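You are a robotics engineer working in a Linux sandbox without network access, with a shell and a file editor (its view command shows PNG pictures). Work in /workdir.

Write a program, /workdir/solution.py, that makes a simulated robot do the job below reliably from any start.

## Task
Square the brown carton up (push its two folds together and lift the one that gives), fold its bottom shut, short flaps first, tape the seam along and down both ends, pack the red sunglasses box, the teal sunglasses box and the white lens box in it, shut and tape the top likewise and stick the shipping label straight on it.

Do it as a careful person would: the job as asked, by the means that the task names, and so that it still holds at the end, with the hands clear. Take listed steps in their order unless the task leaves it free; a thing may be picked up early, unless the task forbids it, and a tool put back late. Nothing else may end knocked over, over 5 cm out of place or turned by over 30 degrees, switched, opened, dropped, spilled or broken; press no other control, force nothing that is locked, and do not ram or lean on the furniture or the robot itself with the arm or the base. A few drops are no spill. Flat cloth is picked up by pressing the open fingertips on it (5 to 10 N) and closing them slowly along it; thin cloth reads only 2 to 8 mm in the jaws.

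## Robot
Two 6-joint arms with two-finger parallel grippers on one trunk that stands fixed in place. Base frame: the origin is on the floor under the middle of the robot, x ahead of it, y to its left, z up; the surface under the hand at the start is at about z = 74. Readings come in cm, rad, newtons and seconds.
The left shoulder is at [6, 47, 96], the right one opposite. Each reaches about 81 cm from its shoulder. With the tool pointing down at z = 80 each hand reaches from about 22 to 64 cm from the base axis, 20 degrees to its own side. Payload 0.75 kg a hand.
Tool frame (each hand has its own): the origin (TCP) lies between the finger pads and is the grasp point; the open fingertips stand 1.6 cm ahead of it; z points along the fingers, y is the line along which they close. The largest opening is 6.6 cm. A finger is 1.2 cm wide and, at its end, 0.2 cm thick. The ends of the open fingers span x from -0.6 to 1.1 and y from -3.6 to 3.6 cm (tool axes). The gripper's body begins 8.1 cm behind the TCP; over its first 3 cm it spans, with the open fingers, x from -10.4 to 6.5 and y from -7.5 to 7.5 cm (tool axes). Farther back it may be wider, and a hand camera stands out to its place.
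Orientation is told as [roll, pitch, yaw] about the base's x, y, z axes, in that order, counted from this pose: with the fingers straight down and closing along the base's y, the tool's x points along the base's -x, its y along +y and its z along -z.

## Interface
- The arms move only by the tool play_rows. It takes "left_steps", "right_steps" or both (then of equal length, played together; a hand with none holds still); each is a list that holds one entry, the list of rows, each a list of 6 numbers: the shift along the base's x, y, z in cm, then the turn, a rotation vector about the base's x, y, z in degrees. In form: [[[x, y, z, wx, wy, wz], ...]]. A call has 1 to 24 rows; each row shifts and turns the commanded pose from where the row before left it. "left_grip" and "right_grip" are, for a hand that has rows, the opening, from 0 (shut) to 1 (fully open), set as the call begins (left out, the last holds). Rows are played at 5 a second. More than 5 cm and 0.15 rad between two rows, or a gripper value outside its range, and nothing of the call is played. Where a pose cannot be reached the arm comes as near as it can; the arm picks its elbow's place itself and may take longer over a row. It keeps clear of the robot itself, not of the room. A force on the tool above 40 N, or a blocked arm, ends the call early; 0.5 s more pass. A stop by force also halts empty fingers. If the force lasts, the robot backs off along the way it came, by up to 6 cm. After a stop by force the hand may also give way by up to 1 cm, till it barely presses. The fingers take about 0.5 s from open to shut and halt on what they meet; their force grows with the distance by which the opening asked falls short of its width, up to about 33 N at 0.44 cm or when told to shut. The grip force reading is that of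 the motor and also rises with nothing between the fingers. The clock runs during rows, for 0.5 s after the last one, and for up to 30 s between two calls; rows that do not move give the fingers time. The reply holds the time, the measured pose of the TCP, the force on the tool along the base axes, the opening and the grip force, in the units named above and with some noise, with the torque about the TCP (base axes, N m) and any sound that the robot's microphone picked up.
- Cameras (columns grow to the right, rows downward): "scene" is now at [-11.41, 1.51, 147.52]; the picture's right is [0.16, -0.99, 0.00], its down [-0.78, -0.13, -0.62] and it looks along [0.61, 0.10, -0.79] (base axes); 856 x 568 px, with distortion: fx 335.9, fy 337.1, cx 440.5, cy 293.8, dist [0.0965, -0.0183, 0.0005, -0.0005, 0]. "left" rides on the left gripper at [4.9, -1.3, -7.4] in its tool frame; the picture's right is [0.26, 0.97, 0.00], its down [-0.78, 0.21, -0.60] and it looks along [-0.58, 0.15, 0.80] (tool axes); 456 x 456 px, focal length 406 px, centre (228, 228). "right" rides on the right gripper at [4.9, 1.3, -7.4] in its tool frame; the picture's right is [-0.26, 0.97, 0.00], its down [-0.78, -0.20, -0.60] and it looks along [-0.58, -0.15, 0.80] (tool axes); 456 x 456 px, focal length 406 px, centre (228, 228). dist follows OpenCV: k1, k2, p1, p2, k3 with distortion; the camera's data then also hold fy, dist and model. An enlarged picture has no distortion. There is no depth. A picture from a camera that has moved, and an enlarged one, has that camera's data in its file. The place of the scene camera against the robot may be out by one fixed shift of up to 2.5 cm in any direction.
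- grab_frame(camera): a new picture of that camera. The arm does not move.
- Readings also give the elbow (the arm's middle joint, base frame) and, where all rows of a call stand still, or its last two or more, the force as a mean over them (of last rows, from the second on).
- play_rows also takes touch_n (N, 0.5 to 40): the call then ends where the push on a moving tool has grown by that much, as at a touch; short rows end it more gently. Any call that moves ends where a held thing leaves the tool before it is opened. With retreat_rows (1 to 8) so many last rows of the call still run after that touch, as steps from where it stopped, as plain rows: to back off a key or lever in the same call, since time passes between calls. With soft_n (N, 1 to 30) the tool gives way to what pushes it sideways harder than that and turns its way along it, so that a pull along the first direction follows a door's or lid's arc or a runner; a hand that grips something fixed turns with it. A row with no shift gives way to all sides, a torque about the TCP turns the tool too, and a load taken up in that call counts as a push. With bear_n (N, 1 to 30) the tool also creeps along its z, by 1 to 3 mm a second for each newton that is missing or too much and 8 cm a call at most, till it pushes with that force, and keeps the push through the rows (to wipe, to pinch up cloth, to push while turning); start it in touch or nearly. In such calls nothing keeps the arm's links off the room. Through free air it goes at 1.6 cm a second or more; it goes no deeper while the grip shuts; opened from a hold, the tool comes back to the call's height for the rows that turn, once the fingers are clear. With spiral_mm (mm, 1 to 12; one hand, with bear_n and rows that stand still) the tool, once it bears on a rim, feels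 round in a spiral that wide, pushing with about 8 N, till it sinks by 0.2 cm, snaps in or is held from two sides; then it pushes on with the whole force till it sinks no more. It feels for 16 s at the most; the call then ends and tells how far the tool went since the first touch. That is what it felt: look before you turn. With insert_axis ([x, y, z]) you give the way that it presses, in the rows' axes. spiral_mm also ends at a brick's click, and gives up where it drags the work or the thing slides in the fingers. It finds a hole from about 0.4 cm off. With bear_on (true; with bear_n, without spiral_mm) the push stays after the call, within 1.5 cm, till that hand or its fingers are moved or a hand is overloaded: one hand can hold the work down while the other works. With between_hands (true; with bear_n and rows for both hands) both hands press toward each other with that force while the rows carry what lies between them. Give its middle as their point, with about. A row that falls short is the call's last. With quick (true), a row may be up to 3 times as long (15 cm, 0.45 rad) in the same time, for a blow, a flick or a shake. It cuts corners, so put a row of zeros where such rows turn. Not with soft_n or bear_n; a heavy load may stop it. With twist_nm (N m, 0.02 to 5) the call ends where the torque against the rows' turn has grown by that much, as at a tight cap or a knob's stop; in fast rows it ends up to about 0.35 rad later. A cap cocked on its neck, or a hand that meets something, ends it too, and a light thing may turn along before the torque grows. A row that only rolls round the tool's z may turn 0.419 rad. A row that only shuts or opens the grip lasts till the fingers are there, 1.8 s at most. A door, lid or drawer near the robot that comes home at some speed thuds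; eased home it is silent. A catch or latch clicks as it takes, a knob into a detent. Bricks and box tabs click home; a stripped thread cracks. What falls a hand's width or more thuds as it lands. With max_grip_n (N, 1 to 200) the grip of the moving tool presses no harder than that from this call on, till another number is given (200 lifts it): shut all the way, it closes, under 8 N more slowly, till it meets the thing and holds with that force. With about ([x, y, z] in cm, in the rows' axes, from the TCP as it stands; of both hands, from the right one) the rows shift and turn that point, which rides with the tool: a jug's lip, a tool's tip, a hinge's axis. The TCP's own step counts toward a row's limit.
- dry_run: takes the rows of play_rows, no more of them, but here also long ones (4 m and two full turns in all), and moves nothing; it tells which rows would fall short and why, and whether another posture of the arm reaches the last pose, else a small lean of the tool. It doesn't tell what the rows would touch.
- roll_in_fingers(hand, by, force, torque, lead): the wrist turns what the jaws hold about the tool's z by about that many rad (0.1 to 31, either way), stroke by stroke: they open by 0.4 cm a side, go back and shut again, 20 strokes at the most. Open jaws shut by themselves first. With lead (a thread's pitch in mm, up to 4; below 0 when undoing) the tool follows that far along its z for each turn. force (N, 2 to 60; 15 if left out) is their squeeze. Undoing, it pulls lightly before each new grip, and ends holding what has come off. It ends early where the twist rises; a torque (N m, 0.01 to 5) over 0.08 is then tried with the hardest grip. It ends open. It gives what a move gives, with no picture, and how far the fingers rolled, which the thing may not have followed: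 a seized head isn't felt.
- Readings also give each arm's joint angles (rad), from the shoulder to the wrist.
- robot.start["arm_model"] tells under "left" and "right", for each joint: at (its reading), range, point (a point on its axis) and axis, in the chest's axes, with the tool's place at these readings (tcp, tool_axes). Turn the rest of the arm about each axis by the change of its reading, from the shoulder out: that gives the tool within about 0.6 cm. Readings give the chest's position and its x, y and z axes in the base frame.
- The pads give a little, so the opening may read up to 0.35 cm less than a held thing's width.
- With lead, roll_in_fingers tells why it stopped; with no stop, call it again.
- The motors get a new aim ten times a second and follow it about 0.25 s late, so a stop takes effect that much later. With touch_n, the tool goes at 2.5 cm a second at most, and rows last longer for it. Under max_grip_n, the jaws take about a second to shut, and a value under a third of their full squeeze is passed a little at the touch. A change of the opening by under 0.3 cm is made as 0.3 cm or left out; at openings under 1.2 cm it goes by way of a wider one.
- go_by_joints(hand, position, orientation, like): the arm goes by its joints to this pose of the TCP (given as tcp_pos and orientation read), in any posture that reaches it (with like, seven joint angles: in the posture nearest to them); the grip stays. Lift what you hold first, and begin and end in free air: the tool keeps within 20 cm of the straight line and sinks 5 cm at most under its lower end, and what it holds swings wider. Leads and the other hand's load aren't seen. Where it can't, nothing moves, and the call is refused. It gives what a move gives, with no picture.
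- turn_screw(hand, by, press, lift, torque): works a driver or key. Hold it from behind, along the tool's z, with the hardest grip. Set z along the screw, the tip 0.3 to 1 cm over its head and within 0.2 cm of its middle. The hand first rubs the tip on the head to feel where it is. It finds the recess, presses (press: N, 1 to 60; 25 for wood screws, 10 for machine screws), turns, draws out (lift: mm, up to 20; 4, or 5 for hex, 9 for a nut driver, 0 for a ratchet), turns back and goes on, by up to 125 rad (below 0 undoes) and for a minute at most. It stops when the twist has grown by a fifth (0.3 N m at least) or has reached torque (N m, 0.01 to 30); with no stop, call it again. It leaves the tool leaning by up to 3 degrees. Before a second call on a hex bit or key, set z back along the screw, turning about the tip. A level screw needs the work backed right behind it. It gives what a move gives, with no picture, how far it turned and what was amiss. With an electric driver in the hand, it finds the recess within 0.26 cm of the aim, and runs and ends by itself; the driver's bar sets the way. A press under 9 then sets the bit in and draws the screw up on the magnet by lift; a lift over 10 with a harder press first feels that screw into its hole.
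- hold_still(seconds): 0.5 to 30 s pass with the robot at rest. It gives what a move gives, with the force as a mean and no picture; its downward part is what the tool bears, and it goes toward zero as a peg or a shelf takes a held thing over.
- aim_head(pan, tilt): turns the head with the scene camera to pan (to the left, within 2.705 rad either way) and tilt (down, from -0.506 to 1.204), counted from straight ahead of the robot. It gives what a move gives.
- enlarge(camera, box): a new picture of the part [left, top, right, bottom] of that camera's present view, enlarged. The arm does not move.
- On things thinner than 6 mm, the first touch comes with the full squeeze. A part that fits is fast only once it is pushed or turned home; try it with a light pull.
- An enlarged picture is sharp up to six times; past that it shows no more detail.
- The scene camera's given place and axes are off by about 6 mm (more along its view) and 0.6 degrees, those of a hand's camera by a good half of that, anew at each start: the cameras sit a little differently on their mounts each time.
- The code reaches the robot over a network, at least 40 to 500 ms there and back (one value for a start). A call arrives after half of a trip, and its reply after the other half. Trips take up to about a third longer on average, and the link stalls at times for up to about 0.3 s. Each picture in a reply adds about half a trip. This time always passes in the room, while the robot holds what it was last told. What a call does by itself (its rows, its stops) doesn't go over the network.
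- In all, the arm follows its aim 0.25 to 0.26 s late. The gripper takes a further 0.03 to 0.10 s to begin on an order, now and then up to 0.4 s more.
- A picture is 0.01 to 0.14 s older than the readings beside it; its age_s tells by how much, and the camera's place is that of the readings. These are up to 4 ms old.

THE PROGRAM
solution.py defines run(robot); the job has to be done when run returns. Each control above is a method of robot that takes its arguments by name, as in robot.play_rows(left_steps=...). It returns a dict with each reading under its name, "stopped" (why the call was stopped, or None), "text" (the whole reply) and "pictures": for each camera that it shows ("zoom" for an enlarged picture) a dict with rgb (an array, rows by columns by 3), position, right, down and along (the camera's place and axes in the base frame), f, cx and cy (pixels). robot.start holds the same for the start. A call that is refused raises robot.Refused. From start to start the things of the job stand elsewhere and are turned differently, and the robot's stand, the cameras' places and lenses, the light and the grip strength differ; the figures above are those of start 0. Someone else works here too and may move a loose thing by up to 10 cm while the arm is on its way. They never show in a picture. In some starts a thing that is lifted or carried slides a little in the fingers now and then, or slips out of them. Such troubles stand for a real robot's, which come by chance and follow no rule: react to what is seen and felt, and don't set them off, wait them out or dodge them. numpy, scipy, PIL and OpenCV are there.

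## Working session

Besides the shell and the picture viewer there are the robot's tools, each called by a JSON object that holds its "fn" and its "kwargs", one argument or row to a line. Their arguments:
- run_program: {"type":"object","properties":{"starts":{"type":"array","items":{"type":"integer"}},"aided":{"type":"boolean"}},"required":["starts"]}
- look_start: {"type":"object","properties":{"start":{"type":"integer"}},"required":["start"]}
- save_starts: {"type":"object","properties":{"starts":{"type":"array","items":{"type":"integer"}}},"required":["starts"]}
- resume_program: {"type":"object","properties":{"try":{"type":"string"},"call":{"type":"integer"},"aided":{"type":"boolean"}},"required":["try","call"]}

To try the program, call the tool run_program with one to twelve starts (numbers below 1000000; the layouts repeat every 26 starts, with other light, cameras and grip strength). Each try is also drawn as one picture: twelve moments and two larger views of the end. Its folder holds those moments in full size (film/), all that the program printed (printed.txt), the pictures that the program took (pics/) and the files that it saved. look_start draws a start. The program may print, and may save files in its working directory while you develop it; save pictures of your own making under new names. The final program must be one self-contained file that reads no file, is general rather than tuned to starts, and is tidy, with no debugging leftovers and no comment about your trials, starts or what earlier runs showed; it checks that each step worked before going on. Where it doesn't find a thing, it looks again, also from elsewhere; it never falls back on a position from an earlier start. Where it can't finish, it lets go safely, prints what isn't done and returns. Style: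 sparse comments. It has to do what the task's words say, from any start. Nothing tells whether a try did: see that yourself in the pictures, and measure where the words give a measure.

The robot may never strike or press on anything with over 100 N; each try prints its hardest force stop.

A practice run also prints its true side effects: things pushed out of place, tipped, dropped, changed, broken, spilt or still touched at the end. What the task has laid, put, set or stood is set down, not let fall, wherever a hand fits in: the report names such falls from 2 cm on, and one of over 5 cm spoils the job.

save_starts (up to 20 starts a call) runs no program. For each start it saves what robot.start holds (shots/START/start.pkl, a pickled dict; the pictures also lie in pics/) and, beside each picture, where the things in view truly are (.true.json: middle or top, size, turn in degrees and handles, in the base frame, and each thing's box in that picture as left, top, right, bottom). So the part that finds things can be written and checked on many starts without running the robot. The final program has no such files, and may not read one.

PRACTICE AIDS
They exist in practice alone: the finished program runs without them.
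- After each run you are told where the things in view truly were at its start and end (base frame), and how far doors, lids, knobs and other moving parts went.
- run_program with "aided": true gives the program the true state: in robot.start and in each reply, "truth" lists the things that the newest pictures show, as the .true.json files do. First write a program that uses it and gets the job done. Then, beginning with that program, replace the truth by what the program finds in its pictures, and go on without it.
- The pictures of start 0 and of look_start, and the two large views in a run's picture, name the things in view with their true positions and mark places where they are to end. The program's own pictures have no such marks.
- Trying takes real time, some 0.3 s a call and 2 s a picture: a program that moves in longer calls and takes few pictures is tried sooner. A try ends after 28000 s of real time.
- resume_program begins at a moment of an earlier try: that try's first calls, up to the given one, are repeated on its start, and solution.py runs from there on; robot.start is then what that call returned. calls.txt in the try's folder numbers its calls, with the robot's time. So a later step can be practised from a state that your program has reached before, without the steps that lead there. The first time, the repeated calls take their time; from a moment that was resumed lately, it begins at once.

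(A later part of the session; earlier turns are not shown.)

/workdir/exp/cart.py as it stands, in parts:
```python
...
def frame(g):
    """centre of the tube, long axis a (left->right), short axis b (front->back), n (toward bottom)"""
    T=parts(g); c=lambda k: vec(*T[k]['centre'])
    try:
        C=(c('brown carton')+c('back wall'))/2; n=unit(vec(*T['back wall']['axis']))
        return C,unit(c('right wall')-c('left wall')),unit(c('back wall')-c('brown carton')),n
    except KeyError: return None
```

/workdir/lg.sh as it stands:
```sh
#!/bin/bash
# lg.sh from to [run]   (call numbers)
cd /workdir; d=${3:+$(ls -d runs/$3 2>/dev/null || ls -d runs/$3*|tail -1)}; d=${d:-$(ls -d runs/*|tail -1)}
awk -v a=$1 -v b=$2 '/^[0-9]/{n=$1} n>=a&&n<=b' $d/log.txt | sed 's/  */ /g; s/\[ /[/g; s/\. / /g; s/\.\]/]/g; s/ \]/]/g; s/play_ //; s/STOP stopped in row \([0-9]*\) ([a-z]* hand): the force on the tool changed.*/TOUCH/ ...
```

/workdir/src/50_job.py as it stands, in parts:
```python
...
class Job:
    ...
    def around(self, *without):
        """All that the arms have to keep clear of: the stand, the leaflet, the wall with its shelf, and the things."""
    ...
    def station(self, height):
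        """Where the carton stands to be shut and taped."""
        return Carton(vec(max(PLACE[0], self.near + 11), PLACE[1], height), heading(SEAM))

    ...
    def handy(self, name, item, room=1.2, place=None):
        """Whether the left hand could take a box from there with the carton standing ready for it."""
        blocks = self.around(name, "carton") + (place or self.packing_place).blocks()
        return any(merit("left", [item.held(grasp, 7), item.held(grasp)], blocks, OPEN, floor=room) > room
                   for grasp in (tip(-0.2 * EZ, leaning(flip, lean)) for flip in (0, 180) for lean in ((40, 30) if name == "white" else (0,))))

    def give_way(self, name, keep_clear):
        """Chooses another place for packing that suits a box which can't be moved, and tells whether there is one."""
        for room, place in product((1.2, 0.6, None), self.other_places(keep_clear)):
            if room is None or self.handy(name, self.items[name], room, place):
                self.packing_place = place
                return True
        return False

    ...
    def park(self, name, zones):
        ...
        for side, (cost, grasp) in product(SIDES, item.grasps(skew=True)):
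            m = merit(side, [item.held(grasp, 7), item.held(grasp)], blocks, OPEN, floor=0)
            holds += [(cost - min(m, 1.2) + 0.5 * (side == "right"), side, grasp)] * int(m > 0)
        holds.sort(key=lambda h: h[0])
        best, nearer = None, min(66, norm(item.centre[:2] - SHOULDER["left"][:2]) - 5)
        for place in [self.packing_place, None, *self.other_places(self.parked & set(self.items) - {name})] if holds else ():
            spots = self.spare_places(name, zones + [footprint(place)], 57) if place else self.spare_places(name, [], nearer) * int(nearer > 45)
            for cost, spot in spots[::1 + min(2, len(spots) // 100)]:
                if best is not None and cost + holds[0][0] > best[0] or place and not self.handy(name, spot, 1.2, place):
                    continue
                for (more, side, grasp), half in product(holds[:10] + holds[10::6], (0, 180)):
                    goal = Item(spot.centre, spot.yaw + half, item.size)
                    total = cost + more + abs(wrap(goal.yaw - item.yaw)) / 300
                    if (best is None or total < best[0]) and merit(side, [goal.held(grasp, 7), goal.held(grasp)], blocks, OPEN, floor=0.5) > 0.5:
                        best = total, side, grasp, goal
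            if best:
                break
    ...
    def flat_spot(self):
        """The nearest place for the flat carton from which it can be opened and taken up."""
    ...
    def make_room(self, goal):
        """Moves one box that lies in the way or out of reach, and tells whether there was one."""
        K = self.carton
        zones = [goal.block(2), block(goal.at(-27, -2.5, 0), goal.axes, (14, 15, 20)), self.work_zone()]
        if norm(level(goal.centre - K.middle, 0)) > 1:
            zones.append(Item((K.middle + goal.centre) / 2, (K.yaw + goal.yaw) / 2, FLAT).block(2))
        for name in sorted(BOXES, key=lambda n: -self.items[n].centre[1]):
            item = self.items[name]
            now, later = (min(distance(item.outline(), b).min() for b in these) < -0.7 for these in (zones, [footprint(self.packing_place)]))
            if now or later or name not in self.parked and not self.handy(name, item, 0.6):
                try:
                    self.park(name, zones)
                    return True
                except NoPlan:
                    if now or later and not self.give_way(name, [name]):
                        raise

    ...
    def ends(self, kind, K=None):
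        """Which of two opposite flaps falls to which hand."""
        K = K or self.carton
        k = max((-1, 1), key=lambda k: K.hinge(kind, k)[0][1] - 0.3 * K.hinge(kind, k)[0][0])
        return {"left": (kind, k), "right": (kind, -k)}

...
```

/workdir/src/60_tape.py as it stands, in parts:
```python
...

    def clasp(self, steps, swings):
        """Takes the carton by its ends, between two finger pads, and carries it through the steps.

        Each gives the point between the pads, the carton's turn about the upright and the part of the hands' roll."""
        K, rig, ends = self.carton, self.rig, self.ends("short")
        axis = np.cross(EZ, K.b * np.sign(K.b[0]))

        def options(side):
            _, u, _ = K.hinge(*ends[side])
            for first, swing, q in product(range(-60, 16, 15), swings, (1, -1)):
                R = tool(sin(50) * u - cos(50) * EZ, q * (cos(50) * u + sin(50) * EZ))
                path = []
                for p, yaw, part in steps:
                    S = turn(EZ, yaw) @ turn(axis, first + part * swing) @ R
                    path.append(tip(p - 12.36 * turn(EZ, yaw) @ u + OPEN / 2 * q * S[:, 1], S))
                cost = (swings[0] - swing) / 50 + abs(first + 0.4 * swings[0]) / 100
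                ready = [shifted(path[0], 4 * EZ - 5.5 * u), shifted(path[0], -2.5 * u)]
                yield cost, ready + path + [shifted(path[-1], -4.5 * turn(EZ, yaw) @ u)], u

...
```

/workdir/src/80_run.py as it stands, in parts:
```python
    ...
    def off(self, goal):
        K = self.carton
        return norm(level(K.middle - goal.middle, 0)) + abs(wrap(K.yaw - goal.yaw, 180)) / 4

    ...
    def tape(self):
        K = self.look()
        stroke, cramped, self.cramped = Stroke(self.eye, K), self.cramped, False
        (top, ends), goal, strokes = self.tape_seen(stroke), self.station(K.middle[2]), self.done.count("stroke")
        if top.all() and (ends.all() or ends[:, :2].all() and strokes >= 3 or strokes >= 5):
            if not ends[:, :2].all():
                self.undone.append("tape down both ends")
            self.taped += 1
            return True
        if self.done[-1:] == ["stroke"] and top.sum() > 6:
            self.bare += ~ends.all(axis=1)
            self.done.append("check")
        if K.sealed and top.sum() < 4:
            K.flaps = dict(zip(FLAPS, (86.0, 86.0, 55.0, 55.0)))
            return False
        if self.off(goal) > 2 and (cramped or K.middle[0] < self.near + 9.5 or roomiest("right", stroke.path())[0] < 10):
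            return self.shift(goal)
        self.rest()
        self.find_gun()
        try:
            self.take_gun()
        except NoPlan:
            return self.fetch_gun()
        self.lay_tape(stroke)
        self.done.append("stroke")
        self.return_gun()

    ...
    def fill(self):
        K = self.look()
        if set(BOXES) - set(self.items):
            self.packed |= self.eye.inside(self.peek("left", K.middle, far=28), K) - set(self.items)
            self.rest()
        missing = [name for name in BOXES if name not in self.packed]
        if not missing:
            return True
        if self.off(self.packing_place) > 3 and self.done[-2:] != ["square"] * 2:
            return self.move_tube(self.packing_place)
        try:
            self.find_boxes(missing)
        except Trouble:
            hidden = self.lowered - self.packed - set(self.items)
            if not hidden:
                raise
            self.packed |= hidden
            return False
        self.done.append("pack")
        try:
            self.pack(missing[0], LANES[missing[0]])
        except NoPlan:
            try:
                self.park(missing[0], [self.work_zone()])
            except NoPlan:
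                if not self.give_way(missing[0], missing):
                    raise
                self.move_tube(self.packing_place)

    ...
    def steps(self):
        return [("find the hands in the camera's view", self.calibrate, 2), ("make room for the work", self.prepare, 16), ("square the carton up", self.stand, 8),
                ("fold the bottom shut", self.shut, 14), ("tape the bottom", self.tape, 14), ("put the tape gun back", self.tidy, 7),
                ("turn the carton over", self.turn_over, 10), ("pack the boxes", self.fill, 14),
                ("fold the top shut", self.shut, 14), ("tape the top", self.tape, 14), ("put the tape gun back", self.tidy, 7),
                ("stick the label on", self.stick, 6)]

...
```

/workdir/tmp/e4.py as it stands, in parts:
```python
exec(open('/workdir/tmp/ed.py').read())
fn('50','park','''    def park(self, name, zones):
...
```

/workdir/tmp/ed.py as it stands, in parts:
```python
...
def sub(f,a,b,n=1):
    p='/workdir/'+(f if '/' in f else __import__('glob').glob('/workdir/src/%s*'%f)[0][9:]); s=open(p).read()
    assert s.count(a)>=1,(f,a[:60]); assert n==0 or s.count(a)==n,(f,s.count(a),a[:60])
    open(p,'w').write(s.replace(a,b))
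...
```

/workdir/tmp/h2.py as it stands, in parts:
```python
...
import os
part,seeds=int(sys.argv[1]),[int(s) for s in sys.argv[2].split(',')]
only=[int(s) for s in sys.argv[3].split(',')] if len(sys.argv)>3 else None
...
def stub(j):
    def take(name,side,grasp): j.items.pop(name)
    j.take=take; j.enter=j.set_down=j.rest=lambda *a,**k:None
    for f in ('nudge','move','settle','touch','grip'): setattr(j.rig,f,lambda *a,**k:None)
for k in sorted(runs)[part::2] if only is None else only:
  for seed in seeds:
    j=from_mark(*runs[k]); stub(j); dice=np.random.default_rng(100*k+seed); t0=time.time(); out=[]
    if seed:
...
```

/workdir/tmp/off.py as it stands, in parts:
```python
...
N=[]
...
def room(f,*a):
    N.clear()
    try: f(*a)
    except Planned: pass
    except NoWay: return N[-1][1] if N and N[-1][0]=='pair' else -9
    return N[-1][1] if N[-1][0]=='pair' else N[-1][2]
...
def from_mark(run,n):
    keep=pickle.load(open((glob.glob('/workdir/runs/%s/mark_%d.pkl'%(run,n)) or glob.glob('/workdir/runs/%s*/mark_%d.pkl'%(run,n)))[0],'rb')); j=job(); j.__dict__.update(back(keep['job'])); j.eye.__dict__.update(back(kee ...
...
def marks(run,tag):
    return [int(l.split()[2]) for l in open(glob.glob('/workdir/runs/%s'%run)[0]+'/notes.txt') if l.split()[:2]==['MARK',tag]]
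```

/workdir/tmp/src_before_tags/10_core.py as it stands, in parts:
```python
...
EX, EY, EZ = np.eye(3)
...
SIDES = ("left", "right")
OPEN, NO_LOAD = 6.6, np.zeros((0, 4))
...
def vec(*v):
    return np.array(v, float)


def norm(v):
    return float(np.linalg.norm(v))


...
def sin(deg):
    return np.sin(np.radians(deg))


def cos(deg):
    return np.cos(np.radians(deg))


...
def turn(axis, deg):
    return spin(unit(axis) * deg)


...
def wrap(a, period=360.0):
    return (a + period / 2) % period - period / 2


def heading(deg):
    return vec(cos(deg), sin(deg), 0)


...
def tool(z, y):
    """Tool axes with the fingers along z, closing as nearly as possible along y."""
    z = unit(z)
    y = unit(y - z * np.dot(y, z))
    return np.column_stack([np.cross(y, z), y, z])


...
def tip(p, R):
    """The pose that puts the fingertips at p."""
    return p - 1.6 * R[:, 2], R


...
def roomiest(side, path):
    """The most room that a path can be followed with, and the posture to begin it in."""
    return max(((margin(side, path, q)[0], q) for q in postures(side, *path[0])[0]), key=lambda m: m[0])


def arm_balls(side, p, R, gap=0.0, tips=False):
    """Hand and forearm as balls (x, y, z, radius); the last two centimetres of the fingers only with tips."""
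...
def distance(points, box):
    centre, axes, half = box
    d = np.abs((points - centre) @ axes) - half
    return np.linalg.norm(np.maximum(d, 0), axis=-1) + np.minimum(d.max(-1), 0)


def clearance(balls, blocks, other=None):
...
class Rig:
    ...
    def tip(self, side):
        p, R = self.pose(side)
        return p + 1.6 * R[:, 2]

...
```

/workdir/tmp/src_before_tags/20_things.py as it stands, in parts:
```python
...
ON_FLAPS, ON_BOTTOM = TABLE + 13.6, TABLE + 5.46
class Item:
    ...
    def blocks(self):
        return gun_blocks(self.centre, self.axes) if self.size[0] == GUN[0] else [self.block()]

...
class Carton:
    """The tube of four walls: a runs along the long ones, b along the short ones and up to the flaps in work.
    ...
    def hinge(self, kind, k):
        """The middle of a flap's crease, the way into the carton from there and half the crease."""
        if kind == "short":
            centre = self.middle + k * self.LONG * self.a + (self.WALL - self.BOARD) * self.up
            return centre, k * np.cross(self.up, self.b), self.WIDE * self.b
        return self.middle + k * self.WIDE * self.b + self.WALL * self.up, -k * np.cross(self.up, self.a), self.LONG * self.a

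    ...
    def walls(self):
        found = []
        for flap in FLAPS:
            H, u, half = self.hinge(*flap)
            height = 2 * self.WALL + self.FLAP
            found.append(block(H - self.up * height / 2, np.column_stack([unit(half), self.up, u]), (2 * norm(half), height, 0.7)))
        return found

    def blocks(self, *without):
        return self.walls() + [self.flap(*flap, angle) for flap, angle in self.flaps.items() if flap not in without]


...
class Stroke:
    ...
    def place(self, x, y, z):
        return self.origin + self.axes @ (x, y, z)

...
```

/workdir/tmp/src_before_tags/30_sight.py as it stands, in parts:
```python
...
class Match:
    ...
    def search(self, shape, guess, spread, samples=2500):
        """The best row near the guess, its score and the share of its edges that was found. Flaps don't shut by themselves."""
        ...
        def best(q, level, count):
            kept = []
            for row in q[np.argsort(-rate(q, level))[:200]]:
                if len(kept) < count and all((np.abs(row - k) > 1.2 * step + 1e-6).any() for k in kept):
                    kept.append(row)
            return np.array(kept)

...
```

```bash
cd /workdir && sed -i 's/j=from_mark(\*runs\[k\]); stub(j);/j=from_mark(*runs[k]); stub(j); j.packing_place=next(j.packing_places()); j.parked=set();/' tmp/h2.py; export OMP_NUM_THREADS=1; (timeout 560 python3 tmp/h2.py 0 0,1,2,3,4 > tmp/h2a.txt 2>&1 &); timeout 560 python3 tmp/h2.py 1 0,1,2,3,4 > tmp/h2b.txt 2>&1; sleep 10; cat tmp/h2a.txt tmp/h2b.txt | wc -l; cat tmp/h2a.txt tmp/h2b.txt | grep -v -E "P \[0\] [trw ]*(drag )?\| R[12]\.. T[12]\.. W[01]\.. "
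```

```text
130
10 1 edge 36 near 26 P [0] r drag | R2.0 T1.9 y y y y FAIL loop {'red': ([41.0, 11.0], 25), 'teal': ([36.0, 25.0], -15), 'white': ([66.0, 2.0], 33)} 3s
10 3 edge 36 near 26 P [1] w r~ r drag | R2.0 T1.0 W1.2 7s
12 0 edge 30 near 25 P [0] w t r~ r drag | R2.0 T2.0 W1.3 8s
12 3 edge 30 near 25 P [0] w t r~ r drag | R2.0 T2.0 W1.3 8s
12 4 edge 30 near 25 P [0] w t r~ r drag | R2.0 T2.0 W1.3 8s
20 4 edge 41 near 26 P [5] r~ r drag | R1.1 T2.0 W0.8 9s
1 2 edge 40 near 26 P [0] t r w~ drag | R2.0 T1.9 W1.3 9s
1 4 edge 40 near 26 P [0] t r w~ drag | R2.0 T1.9 W1.3 9s
5 1 edge 46 near 30 P [0] drag | R2.0 T1.6 y y y y FAIL loop {'red': ([40.0, 42.0], 0), 'teal': ([50.0, 28.0], 23), 'white': ([68.0, 7.0], 37)} 2s
5 2 edge 46 near 30 P [0] drag | R2.0 T1.6 y y y y FAIL loop {'red': ([40.0, 42.0], 0), 'teal': ([41.0, 28.0], 40), 'white': ([69.0, 6.0], 38)} 2s
5 3 edge 46 near 30 P [0] t drag | R2.0 T1.6 y y y y FAIL loop {'red': ([40.0, 42.0], 0), 'teal': ([40.0, 24.0], 40), 'white': ([63.0, 7.0], 59)} 3s
7 3 edge 45 near 25 P [0] drag | R2.0 T2.0 y y y y FAIL loop {'red': ([34.0, 41.0], 0), 'teal': ([34.0, 31.0], 1), 'white': ([63.0, 6.0], 42)} 2s
9 2 edge 40 near 21 P [0] r w~ w drag | R2.0 T2.0 W1.3 9s
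19 0 edge 40 near 26 P [2] r drag | R1.6 T2.0 W1.7 5s
19 3 edge 40 near 26 P [2] r drag | R1.6 T2.0 W1.7 5s
19 4 edge 40 near 26 P [2] r drag | R1.6 T2.0 W1.7 5s
21 0 edge 36 near 30 P [1] t w r~ r drag | R2.0 T0.8 W1.7 8s
21 1 edge 36 near 30 P [1] t w r~ r drag | R2.0 T0.8 W1.7 8s
21 2 edge 36 near 30 P [1] t w r~ r drag | R2.0 T0.8 W1.7 8s
21 3 edge 36 near 30 P [1] t w r~ r drag | R2.0 T0.8 W1.7 8s
21 4 edge 36 near 30 P [1] t w r~ r drag | R2.0 T0.8 W1.7 8s
```

```bash
cd /workdir && python3 - <<'EOF'
import glob,re,numpy as np
for f in sorted(glob.glob('runs/1[0][0-9]_start*/notes.txt')+glob.glob('runs/09[0-9]_start*/notes.txt')):
    last={};pend=None
    for l in open(f):
        m=re.match(r'\s*box (\w+) \[(.*?)\] (\[.*\])',l)
        if m:
            s,sh=max(eval(m[3]))
            if sh>0.68 or (m[1]!='white' and sh>0.55):
                p=np.array(m[2].split(),float)[:2]
                if pend and pend[0]==m[1]:
                    print(f[5:16],m[1],pend[1],'->',p,'d %.1f'%np.linalg.norm(p-pend[1]),'r %.0f'%np.linalg.norm(p)); pend=None
                last[m[1]]=p
        m=re.search(r"the (\w+) box isn't where",l)
        if m and m[1] in last: pend=(m[1],last[m[1]])
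EOF
```

```text
102_start10 white [62.46  2.17] -> [62.46  2.21] d 0.0 r 62
102_start12 red [53.53 26.24] -> [56.47 21.87] d 5.3 r 61
102_start28 red [46.04 10.76] -> [37.81  4.93] d 10.1 r 38
102_start3/ teal [33.31 22.11] -> [30.09 27.59] d 6.4 r 41
102_start6/ white [49.39 41.43] -> [58.83 39.74] d 9.6 r 71
103_start16 red [32.13  3.45] -> [32.18  3.42] d 0.1 r 32
103_start18 white [58.74 15.72] -> [53.64 22.83] d 8.7 r 58
103_start23 white [56.49 12.85] -> [51.08  8.69] d 6.8 r 52
103_start24 teal [30.05 30.85] -> [30.06 30.87] d 0.0 r 43
105_start34 white [50.    1.58] -> [52.23 -5.08] d 7.0 r 52
105_start41 teal [35.31 29.36] -> [40.81 37.64] d 9.9 r 56
105_start42 white [25.76 12.93] -> [25.73 12.93] d 0.0 r 29
105_start49 red [38.01  9.06] -> [46.64  6.11] d 9.1 r 47
108_start64 white [45.63 10.27] -> [45.32  3.28] d 7.0 r 45
108_start65 red [58.88 26.21] -> [52.07 26.55] d 6.8 r 58
108_start68 red [35.35 -4.24] -> [29.31 -1.43] d 6.7 r 29
108_start71 white [55.61  6.86] -> [57.24  6.13] d 1.8 r 58
108_start71 white [57.24  6.13] -> [57.5  4.3] d 1.8 r 58
```

```bash
cd /workdir && cat > tmp/h3.py <<'EOF'
exec(open('/workdir/tmp/h2.py').read().split("for k in sorted(runs)")[0].replace("int(sys.argv[1]),[int(s) for s in sys.argv[2].split(',')]","0,0"))
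for n in (127,181,227):
  j=from_mark('108_start64',n); stub(j)
  for i in range(6):
    N.clear(); el,goal=j.flat_spot(); r=j.make_room(goal); print(n,[x for x in N if x[0]=='park'])
    if not r: break
EOF
python3 tmp/h3.py; awk '/MARK fill 717/,/MARK shut/' runs/108_start71/notes.txt | sed 's/  */ /g' | cut -c1-130 | grep -v "carton 0\|plan"
```

```text
127 [('park', 'white', 'left', array([30.2, 26.5, 76. ]), 0, (array([36.2,  0.5, 79.5]), -59.99999999999999))]
127 [('park', 'teal', 'left', array([45.2, 26.5, 76.1]), 0, (array([36.2,  0.5, 79.5]), -59.99999999999999))]
127 [('park', 'red', 'right', array([34.8, 13. , 76.1]), 30, None)]
127 [('park', 'red', 'left', array([43.8, 17.5, 76.1]), 0, (array([36.2, -1.9, 79.5]), -45.0))]
127 []
181 [('park', 'red', 'right', array([28.8, 11.5, 76.1]), 90, None)]
181 [('park', 'red', 'left', array([43.8, 17.5, 76.1]), 0, (array([36.2, -1.9, 79.5]), -45.0))]
181 []
227 [('park', 'red', 'left', array([43.8, 17.5, 76.1]), 0, (array([36.2, -1.9, 79.5]), -45.0))]
227 []
 MARK fill 717 t=1388
 LOOK 722 z79 [ 35.1 0.9 -57.6 90. 4.6 -0.4 1.8 -1. ] | truth None None {}
 box red [34.73 20.26 76.1 ] [(77, 0.92), (39, 0.44)]
 box teal [35.04 30.53 76.1 ] [(72, 0.91), (45, 0.53)]
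 box white [ 68.16 -12.94 76. ] [(24, 0.62), (12, 0.35), (15, 0.53), (21, 0.66)]
 pair 2.0
 moved? brown [ 0.05 -0.1 -0.8 ] 119 123
 pinch [0.23, 0.25]
 MARK fill 741 t=1431
 LOOK 745 z79 [ 36.4 -1.5 -78.5 90. -0.3 0.5 3.3 0.6] | truth None None {}
 box red [34.79 20.26 76.1 ] [(76, 0.91), (50, 0.64)]
 box teal [34.95 30.48 76.1 ] [(73, 0.94), (41, 0.43)]
 box white [ 72.5 -22.93 76.5 ] [(11, 0.26), (12, 0.36), (12, 0.4), (8, 0.3)]
 box white [72.72 -8.75 77.5 ] [(9, 0.35), (10, 0.39), (10, 0.52), (8, 0.44)]
 box white [72.39 -2.1 76.5 ] [(10, 0.4), (12, 0.47), (10, 0.44), (2, 0.12)]
 box white [ 72.62 -14.24 76.5 ] [(-1, 0.18), (1, 0.28), (-1, 0.3), (-3, 0.26)]
 box white [37.49 31.13 76. ] [(26, 0.54), (18, 0.41), (14, 0.36), (15, 0.4)]
 reach [-0.06 -0.06 0.28]
 moved? red [-3.05 -0.86 2.94] 34 33
 gap red 5.33
 show inside 770
 set down [ 0.39 -0.1 -0.24]
 MARK fill 774 t=1500
 LOOK 778 z79 [ 35.9 0. -78.1 90. -1.7 1.1 2. -0.1] | truth None None {}
 inside {'red': 51.25, 'teal': 0.0, 'white': 0.0}
 box teal [35.01 30.5 76.1 ] [(73, 0.93), (43, 0.49)]
 box white [ 72.48 -22.86 76.5 ] [(11, 0.26), (12, 0.36), (12, 0.41), (8, 0.3)]
 box white [72.76 -8.76 77.5 ] [(11, 0.32), (10, 0.39), (11, 0.51), (9, 0.44)]
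 box white [36.18 29.88 76. ] [(17, 0.42), (11, 0.42), (9, 0.49), (16, 0.54)]
 box white [36.58 30.53 76. ] [(25, 0.54), (14, 0.27), (12, 0.3), (15, 0.42)]
 reach [-0.02 0.03 -0.23]
 moved? teal [-2.24 -1.38 1.01] 35 32
 gap teal 5.33
 show inside 804
 set down [ 0.66 0.5 -0.27]
 MARK fill 808 t=1563
 LOOK 812 z79 [ 35.6 0.9 -78.8 90. -1. 0. -2. -0.3] | truth None None {}
 inside {'red': 48.75, 'teal': 36.0, 'white': 0.0}
 pair 2.0
 moved? brown [-0.01 0.04 -0.09] 117 114
 pinch [0.25, 0.25]
 MARK fill 831 t=1604
 LOOK 835 z79 [ 36.6 -1.8 -80.6 90. -1.7 -0.6 0.7 -0.7] | truth None None {}
 inside {'red': 51.0, 'teal': 41.0, 'white': 0.0}
 box white [ 72.07 -23.02 76. ] [(13, 0.32), (12, 0.36), (12, 0.41), (8, 0.3)]
 box white [72.75 -8.75 77.5 ] [(9, 0.34), (9, 0.39), (10, 0.51), (8, 0.44)]
 box white [55.61 6.86 76. ] [(32, 0.72), (27, 0.68), (17, 0.43), (11, 0.31)]
 reach [ 0.41 -0.23 2.06]
 moved? white [ 8.09 -4.64 -1.85] 1 -15
 reach [ 0.9 -1.04 2.16]
 reach [ 0.94 -0.7 2.24]
 reach [ 1.34 -1.35 2.23]
 reach [ 1.72 -1.71 2.36]
 TROUBLE 881 the white box isn't where it was
 MARK fill 886 t=1700
 LOOK 889 z79 [ 36.7 -1.8 -81.4 90. 1.4 0. -0.1 0.9] | truth None None {}
 inside {'red': 50.25, 'teal': 41.25, 'white': 0.0}
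 box white [72.73 -8.74 77.5 ] [(9, 0.32), (10, 0.39), (11, 0.52), (8, 0.44)]
 box white [ 72.94 -24.27 76. ] [(15, 0.37), (9, 0.29), (8, 0.3), (6, 0.25)]
 box white [57.24 6.13 76. ] [(13, 0.82), (7, 0.65), (3, 0.49), (1, 0.43)]
 park white left [ 0.5 0.15 -0.85] [30.5 36.25 76. ] 270
 reach [ 0.7 -0.68 3.11]
 moved? white [ 6.51 -4.04 0.76] -1 -12
 reach [ 0.99 -0.71 3.22]
 reach [ 1.53 -1.55 3.36]
 reach [ 2.34 -2.34 3.42]
 reach [ 3.92 -3.68 3.48]
 TROUBLE 929 the white box isn't where it was
 MARK fill 934 t=1787
 LOOK 937 z79 [ 36.5 -1.7 -80.5 90. -0.8 -0.6 -0.8 -0.8] | truth None None {}
 inside {'red': 51.75, 'teal': 39.75, 'white': 0.0}
 box white [72.67 -8.75 77.5 ] [(8, 0.32), (9, 0.38), (10, 0.51), (7, 0.44)]
 box white [ 72.98 -24.25 76. ] [(15, 0.37), (10, 0.3), (8, 0.3), (6, 0.26)]
 box white [57.5 4.3 76. ] [(14, 0.81), (8, 0.65), (3, 0.45), (4, 0.45)]
 park white left [-0.64 -0. -0.77] [30.5 36.25 76. ] 90
 reach [ 0.22 -0.46 2.08]
 moved? white [ 5.54 -1.98 -5.96] 0 -12
 reach [ 0.59 -0.72 2.1 ]
 reach [ 0.87 -0.57 2.19]
 reach [ 0.5 -0.73 -0.32]
 gap white 4.87
 set down [-0.2 -0.07 0.96]
 MARK fill 982 t=1873
 LOOK 985 z79 [ 36.4 -1.6 -79.7 90. -0.3 -1.8 -0.2 1. ] | truth None None {}
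 inside {'red': 49.0, 'teal': 41.0, 'white': 0.0}
 box white [30.21 34.53 76. ] [(30, 0.8), (16, 0.52), (5, 0.26), (6, 0.36)]
 reach [-0.08 0.01 -0.11]
 moved? white [-0.09 -0.07 1.34] 14 12
 gap white 4.91
 show inside 1004
 set down [1.21 0.31 3.67]
 set down [2.03 1.62 3.43]
 set down [ 3.29 -0.35 2.05]
 MARK fill 1016 t=1940
 LOOK 1020 z79 [ 36.9 -5.2 -79.7 90. 1.8 -1.3 0.6 -1. ] | truth None None {}
 inside {'red': 44.5, 'teal': 46.0, 'white': 30.5}
 MARK shut 1024 t=1957
```

```bash
cd /workdir && W=150 ./lg.sh 843 862 108_start71; python3 tmp/pp.py 3 530 108.71:l842 108.71:850 108.71:905 108.71:l892 108.71:955 108.71:1004
```

```text
843 enlar {camera: scene} 
844 L d[9.4 -21.1 0.2] tip[36 29.1 106.6] F[-4 -0 -1] g6.6 
845 grab_ {camera: left} 
846 L d[3 -4.2 -1.9] tip[38.8 25 104.6] F[-4 1 -1] g6.6 
847 grab_ {camera: left} 
848 L d[-0.1 -21.5 0.1] tip[39.2 3.2 104.6] F[-4 4 -1] g6.6 
849 grab_ {camera: left} 
850 L d[16.8 3.8 -21.1] tip[55.8 7.1 83.2] F[-4 2 1] g6.6 
851 L d[0 0 -1.5] tip[55.9 7.1 81.8] F[-3 2 1] g6.6 
852 L d[0.4 -0.2 0.8] tip[56.2 6.9 82.5] F[-6 3 0] g6.6 
853 {touch_n: 9} L d[0.1 0 -5.5] tip[56.4 6.9 79.3] F[-4 2 -1] g6.6 TOUCH
854 {touch_n: 14} L d[0.1 0 -3.3] tip[56.8 6.7 79.2] F[-3 2 4] g6.6 TOUCH
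855 enlar {camera: scene} 
856 L d[-0.1 -0 3] tip[56.3 7 79.8] F[0 -0 -2] g6.6 
857 L d[-0.9 0.2 -0.6] tip[55.7 7.3 79.7] F[6 -3 -2] g6.6 
858 L d[0 -0.3 1.5] tip[55.6 6.9 81] F[0 -0 -2] g6.6 
859 {touch_n: 9} L d[0.1 0 -4.1] tip[56 6.7 80] F[-3 2 1] g6.6 
860 {touch_n: 9} L d[0.1 0 -3] tip[56.4 6.4 79.3] F[-3 3 4] g6.6 TOUCH
861 {touch_n: 14} L d[0.1 0 -3.3] tip[56.9 6 79.4] F[4 -2 6] g6.6 TOUCH
862 L d[-0.1 -0 3] tip[56.3 6.3 80.1] F[1 0 -2] g6.6 
```

View /workdir/tmp/m.png

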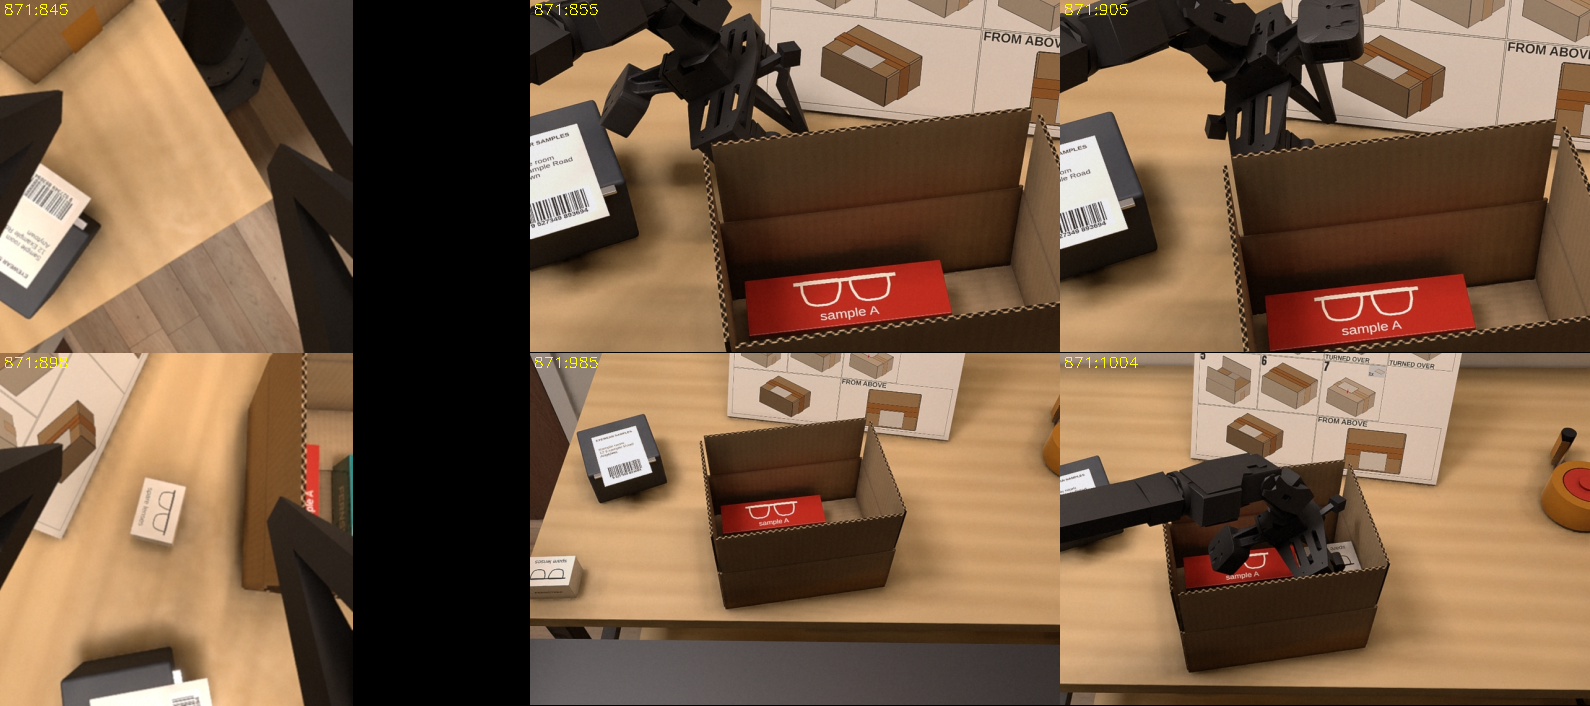

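```bash
cd /workdir && sed -n 1,42p src/40_eye.py; grep -n -A12 "    def blocks" src/20_things.py | sed -n 1,60p; grep -n "def block\b\|def block(\|def distance" -A6 src/10_core.py
```

```text
def blobs(mask, least):
    """The pixels (column, row) of each patch, the largest first."""
    count, labels, stats, _ = cv2.connectedComponentsWithStats(mask.astype(np.uint8))
    order = sorted(range(1, count), key=lambda i: -stats[i, 4])
    return [np.argwhere(labels == i)[:, ::-1] for i in order[:6] if stats[i, 4] >= least]


def opened(mask, pixels):
    return cv2.morphologyEx(mask.astype(np.uint8), cv2.MORPH_OPEN, np.ones((int(pixels) | 1,) * 2, np.uint8)) > 0


def filled(pixels):
    """The middle of a patch's hull."""
    m = cv2.moments(cv2.convexHull(pixels.astype(np.int32)))
    return vec(m["m10"], m["m01"]) / max(m["m00"], 1)


class Eye:
    def __init__(self, rig):
        self.rig, self.correction, self.frame = rig, np.zeros(6), None
        self.sightings, self.touches = [], []

    # ------------------------------------------------------------ pictures

    def scene(self):
        self.frame = self.rig.robot.grab_frame(camera="scene")["pictures"]["scene"]
        return View(self.frame, self.correction)

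    def zoom(self, p, radius, scale=0.5):
        whole = View(self.frame, self.correction)
        half = np.minimum(radius * whole.pixels_per_cm(p) * vec(1.4, 1), whole.size / 2)
        middle = np.clip(whole.project(p), half, whole.size - half)
        box = [int(c) for c in np.r_[middle - half, middle + half]]
        return View(self.rig.robot.enlarge(camera="scene", box=box)["pictures"]["zoom"], self.correction, scale)

    def closer(self, view, p, radius):
        return self.zoom(p, radius) if view.whole else view

    def hand(self, side, scale=0.7):
        picture = self.rig.robot.grab_frame(camera=side)["pictures"][side]
26:    def blocks(self):
27-        return gun_blocks(self.centre, self.axes) if self.size[0] == GUN[0] else [self.block()]
28-
29-    def grasps(self, skew=False):
30-        """Ways to take a box by its long sides: (cost, pose in its own axes). Skew ones reach farther, but hold it less exactly."""
31-        skews = list(product((0, -10, 10, -20, 20), (0, -12, 12))) if skew else [(0, 0)]
32-        return [(abs(lean) / 50 + abs(aside) / 12 + abs(twist) / 15, tip(-0.2 * EZ, turn(EZ, twist) @ turn(EX, aside) @ leaning(flip, lean)))
33-                for flip in (0, 180) for lean in range(-50, 51, 10) for aside, twist in skews]
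34-
35-    def held(self, grasp, lift=0.0):
36-        return self.at(*grasp[0]) + lift * EZ, self.axes @ grasp[1]
37-
38-    def balls(self, grasp):
--
110:    def blocks(self, *without):
111-        return self.walls() + [self.flap(*flap, angle) for flap, angle in self.flaps.items() if flap not in without]
112-
113-
114-GUN, GUN_HANDLE = (30.7, 12.5, 5.8), (12.2, 2.3, 3.2)
115-GUN_PARTS = [((-9.2, -1.7, 0), (12.4, 2.4, 3.4)), ((3.8, 1.0, 0), (10.6, 10.6, 5.8)), ((10, -3.6, 0), (10.8, 5.4, 5.8))]
116-GUN_BALLS = np.array([(x, -1.7, 0, 1.8) for x in (-14, -10)] + [(3.8 + 2.6 * cos(t), 1 + 2.6 * sin(t), 0, 3.2) for t in range(0, 360, 60)]
117-                     + [(x, y, z, 1.6) for x, y in ((7, -4.5), (10.5, -3.5), (13.8, -4.6)) for z in (-1.5, 1.5)])
118-ROLLER, ROLLER_RADIUS = vec(14.2, -5.1, 0), 1.3
119-
120-# The gun's head sinks in the fingers until its handle rests against the hand.
121-GUN_GRIP, GUN_TAKEN, GUN_HELD = vec(-4.2, -1.7, -0.5), leaning(0, 37, 180), leaning(0, 49, 180)
122-GUN_HOLD = vec(-0.8, -0.3, -2, 0)
201:def block(centre, axes, size):
202-    return np.asarray(centre, float), np.asarray(axes, float), np.asarray(size, float) / 2
203-
204-
205-STAND = [block((-12, 0, 42), np.eye(3), (60, 200, 84))] + [block(p - 6 * EZ, np.eye(3), (13, 13, 16)) for p in SHOULDER.values()]
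206-
207-
208:def distance(points, box):
209-    centre, axes, half = box
210-    d = np.abs((points - centre) @ axes) - half
211-    return np.linalg.norm(np.maximum(d, 0), axis=-1) + np.minimum(d.max(-1), 0)
212-
213-
214-def clearance(balls, blocks, other=None):
```

```bash
cd /workdir && cat > tmp/e5.py <<'EOF'
exec(open('/workdir/tmp/ed.py').read())
sub('50','''    def give_way(self, name, keep_clear):''','''    def hidden(self, item, place):
        """Whether the carton, standing open at this place, would hide a box from the scene camera."""
        ray = item.centre + np.linspace(0, 0.3, 16)[:, None] * (self.eye.frame["position"] - item.centre)
        return min(distance(ray, b).min() for b in place.blocks()) < 2.5

    def give_way(self, name, keep_clear):''')
sub('50','''                if best is not None and cost + holds[0][0] > best[0] or place and''','''                cost += 2.5 if place and self.hidden(spot, place) else 0
                if best is not None and cost + holds[0][0] > best[0] or place and''')
sub('50','''            if now or later or name not in self.parked and not self.handy(name, item, 0.6):''','''            if now or later or name not in self.parked and (self.hidden(item, self.packing_place) or not self.handy(name, item, 0.6)):''')
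sub('60','''    def clasp(self, steps, swings):
        """Takes the carton by its ends, between two finger pads, and carries it through the steps.

        Each gives the point between the pads, the carton's turn about the upright and the part of the hands' roll."""''','''    def clasp(self, steps, swings=(0,), lifting=True):
        """Takes the carton by its ends, between two finger pads to lift it or four fingertips to slide it, and leads it through the steps.

        Each gives the point between the hands, the carton's turn about the upright and the part of the hands' roll."""''')
sub('60','''                R = tool(sin(50) * u - cos(50) * EZ, q * (cos(50) * u + sin(50) * EZ))
                path = []''','''                R = tool(sin(50) * u - cos(50) * EZ, q * (cos(50) * u + sin(50) * EZ if lifting else np.cross(EZ, u)))
                path = []''')
sub('60',"+ OPEN / 2 * q * S[:, 1], S))","+ lifting * OPEN / 2 * q * S[:, 1], S))")
sub('60','''        K = self.carton
        start, end, yaw = K.top - 3 * EZ, goal.top - 3 * EZ, wrap(goal.yaw - K.yaw, 180)
        self.clasp([(start, 0, 0), (start + 2.5 * EZ, 0, 0), (end + 2.5 * EZ, yaw, 0), (end, yaw, 0)], (0,))
''','''        """Slides the carton along on its bottom, or carries it while it stands on its flaps."""
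        K = self.carton
        start, end, yaw = K.top - 3 * EZ, goal.top - 3 * EZ, wrap(goal.yaw - K.yaw, 180)
        if K.based:
            self.clasp([(start - 2 * EZ, 0, 0), (end - 2 * EZ, yaw, 0)], lifting=False)
        else:
            self.clasp([(start, 0, 0), (start + 2.5 * EZ, 0, 0), (end + 2.5 * EZ, yaw, 0), (end, yaw, 0)])
''')
sub('80','K.middle[0] < self.near + 9.5 or','K.middle[0] < self.near + (8.5 if K.based else 9.5) or')
sub('80','hidden = self.lowered - self.packed - set(self.items)\n            if not hidden:\n                raise\n            self.packed |= hidden','unseen = self.lowered - self.packed - set(self.items)\n            if not unseen:\n                raise\n            self.packed |= unseen')
EOF
python3 tmp/e5.py; sed -n 49,100p src/20_things.py; cat > tmp/h4.py <<'EOF'
exec(open('/workdir/tmp/off.py').read())
import os
for d in sorted(glob.glob('/workdir/runs/108_start*')):
    r=os.path.basename(d); m=marks(r,'stick')
    if not m: m=[1319] if '66' in r else []
    if not m: continue
    j=from_mark(r,m[0]); W=j.station(ON_BOTTOM); out=[]
    for dx,dy,dyaw in ((-2.6,-1,-6),(-4,2,8),(3,-3,-10),(5,4,0),(0,6,10),(-3,-5,-12)):
        j.carton=Carton(W.middle+vec(dx,dy,0),heading(W.yaw+dyaw)); out.append(room(j.shift,W))
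    print(r,j.near,np.round(out,1))
EOF
python3 tmp/h4.py
```

```text
class Carton:
    """The tube of four walls: a runs along the long ones, b along the short ones and up to the flaps in work.

    It is based when the other end is taped shut."""
    LONG, WIDE, WALL, FLAP, BOARD = 12.0, 8.5, 5.1, 8.5, 0.36

    def __init__(self, middle, a, up=EZ, corner=90.0, flaps=None, based=False):
        self.middle, self.a, self.up, self.corner, self.lies = middle, a, up, corner, up[2] < 0.5
        self.based = based if self.lies else middle[2] == ON_BOTTOM
        self.b, self.yaw = turn(up, corner) @ a, azimuth(a)
        self.flaps = flaps or dict.fromkeys(FLAPS, 0.0)

    @classmethod
    def lying(cls, foot, yaw, corner, based=False):
        """On a long wall, whose middle is at foot, with open flaps toward the robot."""
        a = heading(yaw)
        return cls(level(foot, TABLE + cls.BOARD) + cls.WIDE * (cos(corner) * a + sin(corner) * EZ), a, heading(yaw - 90), corner, None, based)

    @property
    def foot(self):
        return level(self.middle - self.WIDE * self.b, TABLE)

    @property
    def sealed(self):
        return all(angle == 90 for angle in self.flaps.values())

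    @property
    def axes(self):
        return np.column_stack([self.a, np.cross(self.up, self.a), self.up])

    @property
    def top(self):
        return self.middle + (self.WALL + self.BOARD) * self.up

    def hinge(self, kind, k):
        """The middle of a flap's crease, the way into the carton from there and half the crease."""
        if kind == "short":
            centre = self.middle + k * self.LONG * self.a + (self.WALL - self.BOARD) * self.up
            return centre, k * np.cross(self.up, self.b), self.WIDE * self.b
        return self.middle + k * self.WIDE * self.b + self.WALL * self.up, -k * np.cross(self.up, self.a), self.LONG * self.a

    def on_flap(self, kind, k, angle, out, along=0.0):
        """A point on the outer face of a flap that is folded in by this angle."""
        H, u, half = self.hinge(kind, k)
        s, c = sin(angle), cos(angle)
        return H + along * unit(half) + out * (s * u + c * self.up) + self.BOARD * (s * self.up - c * u)

    def flap(self, kind, k, angle):
        H, u, half = self.hinge(kind, k)
        d = sin(angle) * u + cos(angle) * self.up
        axes = np.column_stack([unit(half), d, np.cross(unit(half), d)])
        return block(H + d * self.FLAP / 2, axes, (2 * norm(half), self.FLAP, 0.7))
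108_start60 24.5 [-3.1 -3.1 -3.1 -3.1 -3.1 -3.1]
108_start61 20.75 [-3.1 -3.1 -3.1 -3.1 -3.1 -3.1]
108_start63 26.25 [-3.1 -3.1 -3.1 -3.1 -3.1 -3.1]
108_start65 20.75 [-3.1 -3.1 -3.1 -3.1 -3.1 -3.1]
108_start66 30.0 [-0.6 -3.1 -0.6 -0.6 -1.4 -0.6]
108_start67 20.0 [-3.1 -3.1 -3.1 -3.1 -3.1 -3.1]
108_start68 21.25 [-3.1 -3.1 -3.1 -3.1 -3.1 -3.1]
108_start69 24.75 [-3.1 -3.1 -3.1 -3.1 -3.1 -3.1]
108_start70 25.0 [-3.1 -3.1 -3.1 -3.1 -3.1 -3.1]
108_start71 25.5 [-3.1 -3.1 -3.1 -3.1 -3.1 -3.1]
```

```bash
cd /workdir && sed -n 150,226p src/10_core.py; cat > tmp/h5.py <<'EOF'
exec(open('/workdir/tmp/off.py').read())
for r,n in (('108_start60',None),('108_start66',1319)):
    j=from_mark(r,n or marks(r,'stick')[0]); K=j.carton=j.station(ON_BOTTOM); ends=j.ends('short'); B=j.around('carton')
    for side in SIDES:
        u=K.hinge(*ends[side])[1]
        for lean in (25,35,50):
          for q in (1,-1):
            o=[]
            for first in (-45,-30,-15,0,15):
                R=turn(np.cross(EZ,K.b*np.sign(K.b[0])),first)@tool(sin(lean)*u-cos(lean)*EZ,q*np.cross(EZ,u))
                p=[tip(K.top-5*EZ-d*u,R) for d in (17,12.36)]
                o.append('%.1f/%.1f/%.1f'%(min(clearance(arm_balls(side,*x,OPEN),B) for x in p),clearance(arm_balls(side,*p[1],OPEN)[:],K.walls()),roomiest(side,p)[0]/10))
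            print(r,side,lean,q,o)
EOF
python3 tmp/h5.py
```

```text
    return elbow(side, q) + FORE * F[:, 0] + HAND * R[:, 2], R


def postures(side, p, R):
    """The two elbow-up sets of joint angles of a pose, and the reach that is left."""
    w = p - HAND * R[:, 2] - SHOULDER[side]
    d = norm(w)
    bend = np.degrees(np.arccos(np.clip((d * d - UPPER ** 2 - FORE ** 2) / (2 * UPPER * FORE), -1, 1)))
    upper = np.degrees(np.arctan2(np.hypot(w[0], w[1]), w[2]) - np.arctan2(FORE * sin(bend), UPPER + FORE * cos(bend)))
    arm = [azimuth(w), upper - CRANK, bend + CRANK]
    M = forearm(arm).T @ R @ FLANGE
    a, b, c = np.degrees([np.arctan2(M[1, 0], -M[2, 0]), np.arccos(np.clip(M[0, 0], -1, 1)), np.arctan2(M[0, 1], M[0, 2])])
    return [vec(*arm, a, b, c), vec(*arm, wrap(a + 180), -b, wrap(c + 180))], UPPER + FORE - d


def within(side, p, R):
    """The pose itself, or the nearest that the arm reaches."""
    w = p - HAND * R[:, 2] - SHOULDER[side]
    return p - unit(w) * max(0.0, norm(w) - UPPER - FORE + 0.5), R


def margin(side, path, q):
    """The least room that the joints keep along a path begun in the posture q, and the last posture."""
    least = 90.0
    for p, R in between(path):
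        both, spare = postures(side, p, R)
        both = [q + wrap(c - q) for c in both]
        step = [np.abs(c - q)[3:].sum() for c in both]
        q = both[int(np.argmin(step))]
        least = min(least, (q - LIMITS[:, 0]).min(), (LIMITS[:, 1] - q).min(), 10 * (spare - 0.4), 110 - min(step), abs(q[4]))
    return least, q


def roomiest(side, path):
    """The most room that a path can be followed with, and the posture to begin it in."""
    return max(((margin(side, path, q)[0], q) for q in postures(side, *path[0])[0]), key=lambda m: m[0])


def arm_balls(side, p, R, gap=0.0, tips=False):
    """Hand and forearm as balls (x, y, z, radius); the last two centimetres of the fingers only with tips."""
    finger = [(0.3, 0.7)] * tips + [(3.2, 0.9), (5.3, 1.4), (7.6, 1.8)]
    hand = [(-0.1 * d, k * (gap / 2 + 0.8 * r), 1.6 - d, r) for k in (-1, 1) for d, r in finger]
    hand += [(x, y, -9.8, 1.8) for x in (-0.7, 0.7) for y in (-5.7, -2.9, 0, 2.9, 5.7)]
    hand += [(x, y, -10.2, 2.0) for x in (-8.4, -5.4) for y in (-0.6, 0.6)]
    hand += [(4.9, -1.3 if side == "left" else 1.3, -8.0, 1.7), (0, 0, -13.5, 3.4), (0, 0, -17, 3.4), (0, 0, -20.5, 3.6)]
    balls = np.array(hand)
    balls[:, :3] = p + balls[:, :3] @ R.T
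    fore = np.linspace(p - HAND * R[:, 2], elbow(side, postures(side, p, R)[0][0]), 6)[1:]
    return np.vstack([balls, np.c_[fore, np.full(5, 3.4)]])


def block(centre, axes, size):
    return np.asarray(centre, float), np.asarray(axes, float), np.asarray(size, float) / 2


STAND = [block((-12, 0, 42), np.eye(3), (60, 200, 84))] + [block(p - 6 * EZ, np.eye(3), (13, 13, 16)) for p in SHOULDER.values()]


def distance(points, box):
    centre, axes, half = box
    d = np.abs((points - centre) @ axes) - half
    return np.linalg.norm(np.maximum(d, 0), axis=-1) + np.minimum(d.max(-1), 0)


def clearance(balls, blocks, other=None):
    least = (balls[:, 2] - balls[:, 3] + np.where(balls[:, 3] < 1.5, 0.8, -0.5)).min() - TABLE
    for box in blocks:
        least = min(least, (distance(balls[:, :3], box) - balls[:, 3]).min())
    if other is not None:
        apart = np.linalg.norm(balls[:, None, :3] - other[:, :3], axis=2) - balls[:, None, 3] - other[:, 3]
        least = min(least, apart.min() - 2.0)
    return least


def merit(side, path, blocks, gap=0.0, others=None, floor=-9.0):
    """How well a path suits an arm, up to 2: the lesser of its clearance and a tenth of its joints' room."""
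    least = min(2.0, *(postures(side, p, R)[1] - 0.4 for p, R in path))
108_start60 left 25 1 ['-2.8/0.2/-1.1', '-1.4/0.2/0.9', '0.2/0.2/1.9', '0.8/0.2/2.6', '1.0/0.2/2.3']
108_start60 left 25 -1 ['-2.8/0.8/-1.1', '-2.3/0.8/0.9', '-0.8/0.8/1.9', '0.9/0.8/2.6', '0.7/0.8/2.3']
108_start60 left 35 1 ['-3.6/0.7/0.5', '-2.2/0.7/1.5', '-1.2/0.7/2.3', '-0.7/0.7/2.8', '-0.6/0.7/1.3']
108_start60 left 35 -1 ['-3.6/1.2/0.5', '-2.9/1.2/1.5', '-1.6/1.2/2.3', '-1.2/1.2/2.8', '-1.6/1.2/1.3']
108_start60 left 50 1 ['-5.1/1.4/1.3', '-4.3/1.4/1.9', '-3.8/1.4/2.5', '-3.4/1.4/2.9', '-3.1/1.4/2.0']
108_start60 left 50 -1 ['-5.7/1.8/1.3', '-5.4/1.8/1.9', '-5.1/1.8/2.5', '-4.9/1.8/2.9', '-5.1/1.8/2.0']
108_start60 right 25 1 ['5.1/0.2/3.0', '6.4/0.2/3.0', '7.7/0.2/2.6', '8.9/0.2/1.9', '7.7/0.2/0.5']
108_start60 right 25 -1 ['4.9/0.8/3.0', '6.2/0.8/3.0', '7.5/0.8/2.6', '8.6/0.8/1.9', '7.5/0.8/0.5']
108_start60 right 35 1 ['5.0/0.7/2.4', '6.2/0.7/2.3', '7.5/0.7/2.0', '8.6/0.7/1.2', '7.5/0.7/-0.8']
108_start60 right 35 -1 ['4.4/1.2/2.4', '5.9/1.2/2.3', '7.1/1.2/2.0', '7.2/1.2/1.2', '6.4/1.2/-0.8']
108_start60 right 50 1 ['4.1/1.4/1.3', '5.2/1.4/1.2', '5.7/1.4/0.7', '6.1/1.4/-0.2', '4.4/1.4/-2.5']
108_start60 right 50 -1 ['3.3/1.8/1.3', '4.1/1.8/1.2', '4.4/1.8/0.7', '4.6/1.8/-0.2', '4.4/1.8/-2.5']
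108_start66 left 25 1 ['-2.8/0.2/-1.1', '-0.7/0.2/0.7', '0.6/0.2/1.7', '1.6/0.2/2.4', '2.5/0.2/2.4']
108_start66 left 25 -1 ['-2.8/0.8/-1.1', '-0.2/0.8/0.7', '0.7/0.8/1.7', '1.1/0.8/2.4', '0.9/0.8/2.4']
108_start66 left 35 1 ['-3.6/0.7/0.4', '-1.8/0.7/1.4', '-1.0/0.7/2.2', '-0.1/0.7/2.7', '0.7/0.7/1.2']
108_start66 left 35 -1 ['-3.6/1.2/0.4', '-2.2/1.2/1.4', '-1.6/1.2/2.2', '-1.2/1.2/2.7', '-1.6/1.2/1.2']
108_start66 left 50 1 ['-4.9/1.4/1.2', '-2.8/1.4/1.9', '-1.5/1.4/2.4', '-1.2/1.4/2.8', '-0.8/1.4/1.7']
108_start66 left 50 -1 ['-4.9/1.8/1.2', '-4.4/1.8/1.9', '-4.3/1.8/2.4', '-4.1/1.8/2.8', '-3.9/1.8/1.7']
108_start66 right 25 1 ['2.6/0.2/2.7', '5.0/0.2/2.6', '6.3/0.2/2.2', '7.5/0.2/1.2', '7.7/0.2/-1.6']
108_start66 right 25 -1 ['2.6/0.8/2.7', '4.4/0.8/2.6', '5.9/0.8/2.2', '7.2/0.8/1.2', '7.5/0.8/-1.6']
108_start66 right 35 1 ['1.4/0.7/2.0', '3.7/0.7/1.9', '4.9/0.7/1.4', '6.0/0.7/0.3', '7.0/0.7/-3.0']
108_start66 right 35 -1 ['1.4/1.2/2.0', '3.4/1.2/1.9', '4.6/1.2/1.4', '5.7/1.2/0.3', '6.7/1.2/-3.0']
108_start66 right 50 1 ['-0.3/1.4/0.8', '1.7/1.4/0.5', '3.5/1.4/-0.2', '4.2/1.4/-2.2', '4.9/1.4/-4.9']
108_start66 right 50 -1 ['-0.3/1.8/0.8', '1.7/1.8/0.5', '3.8/1.8/-0.2', '4.2/1.8/-2.2', '4.4/1.8/-4.9']
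```

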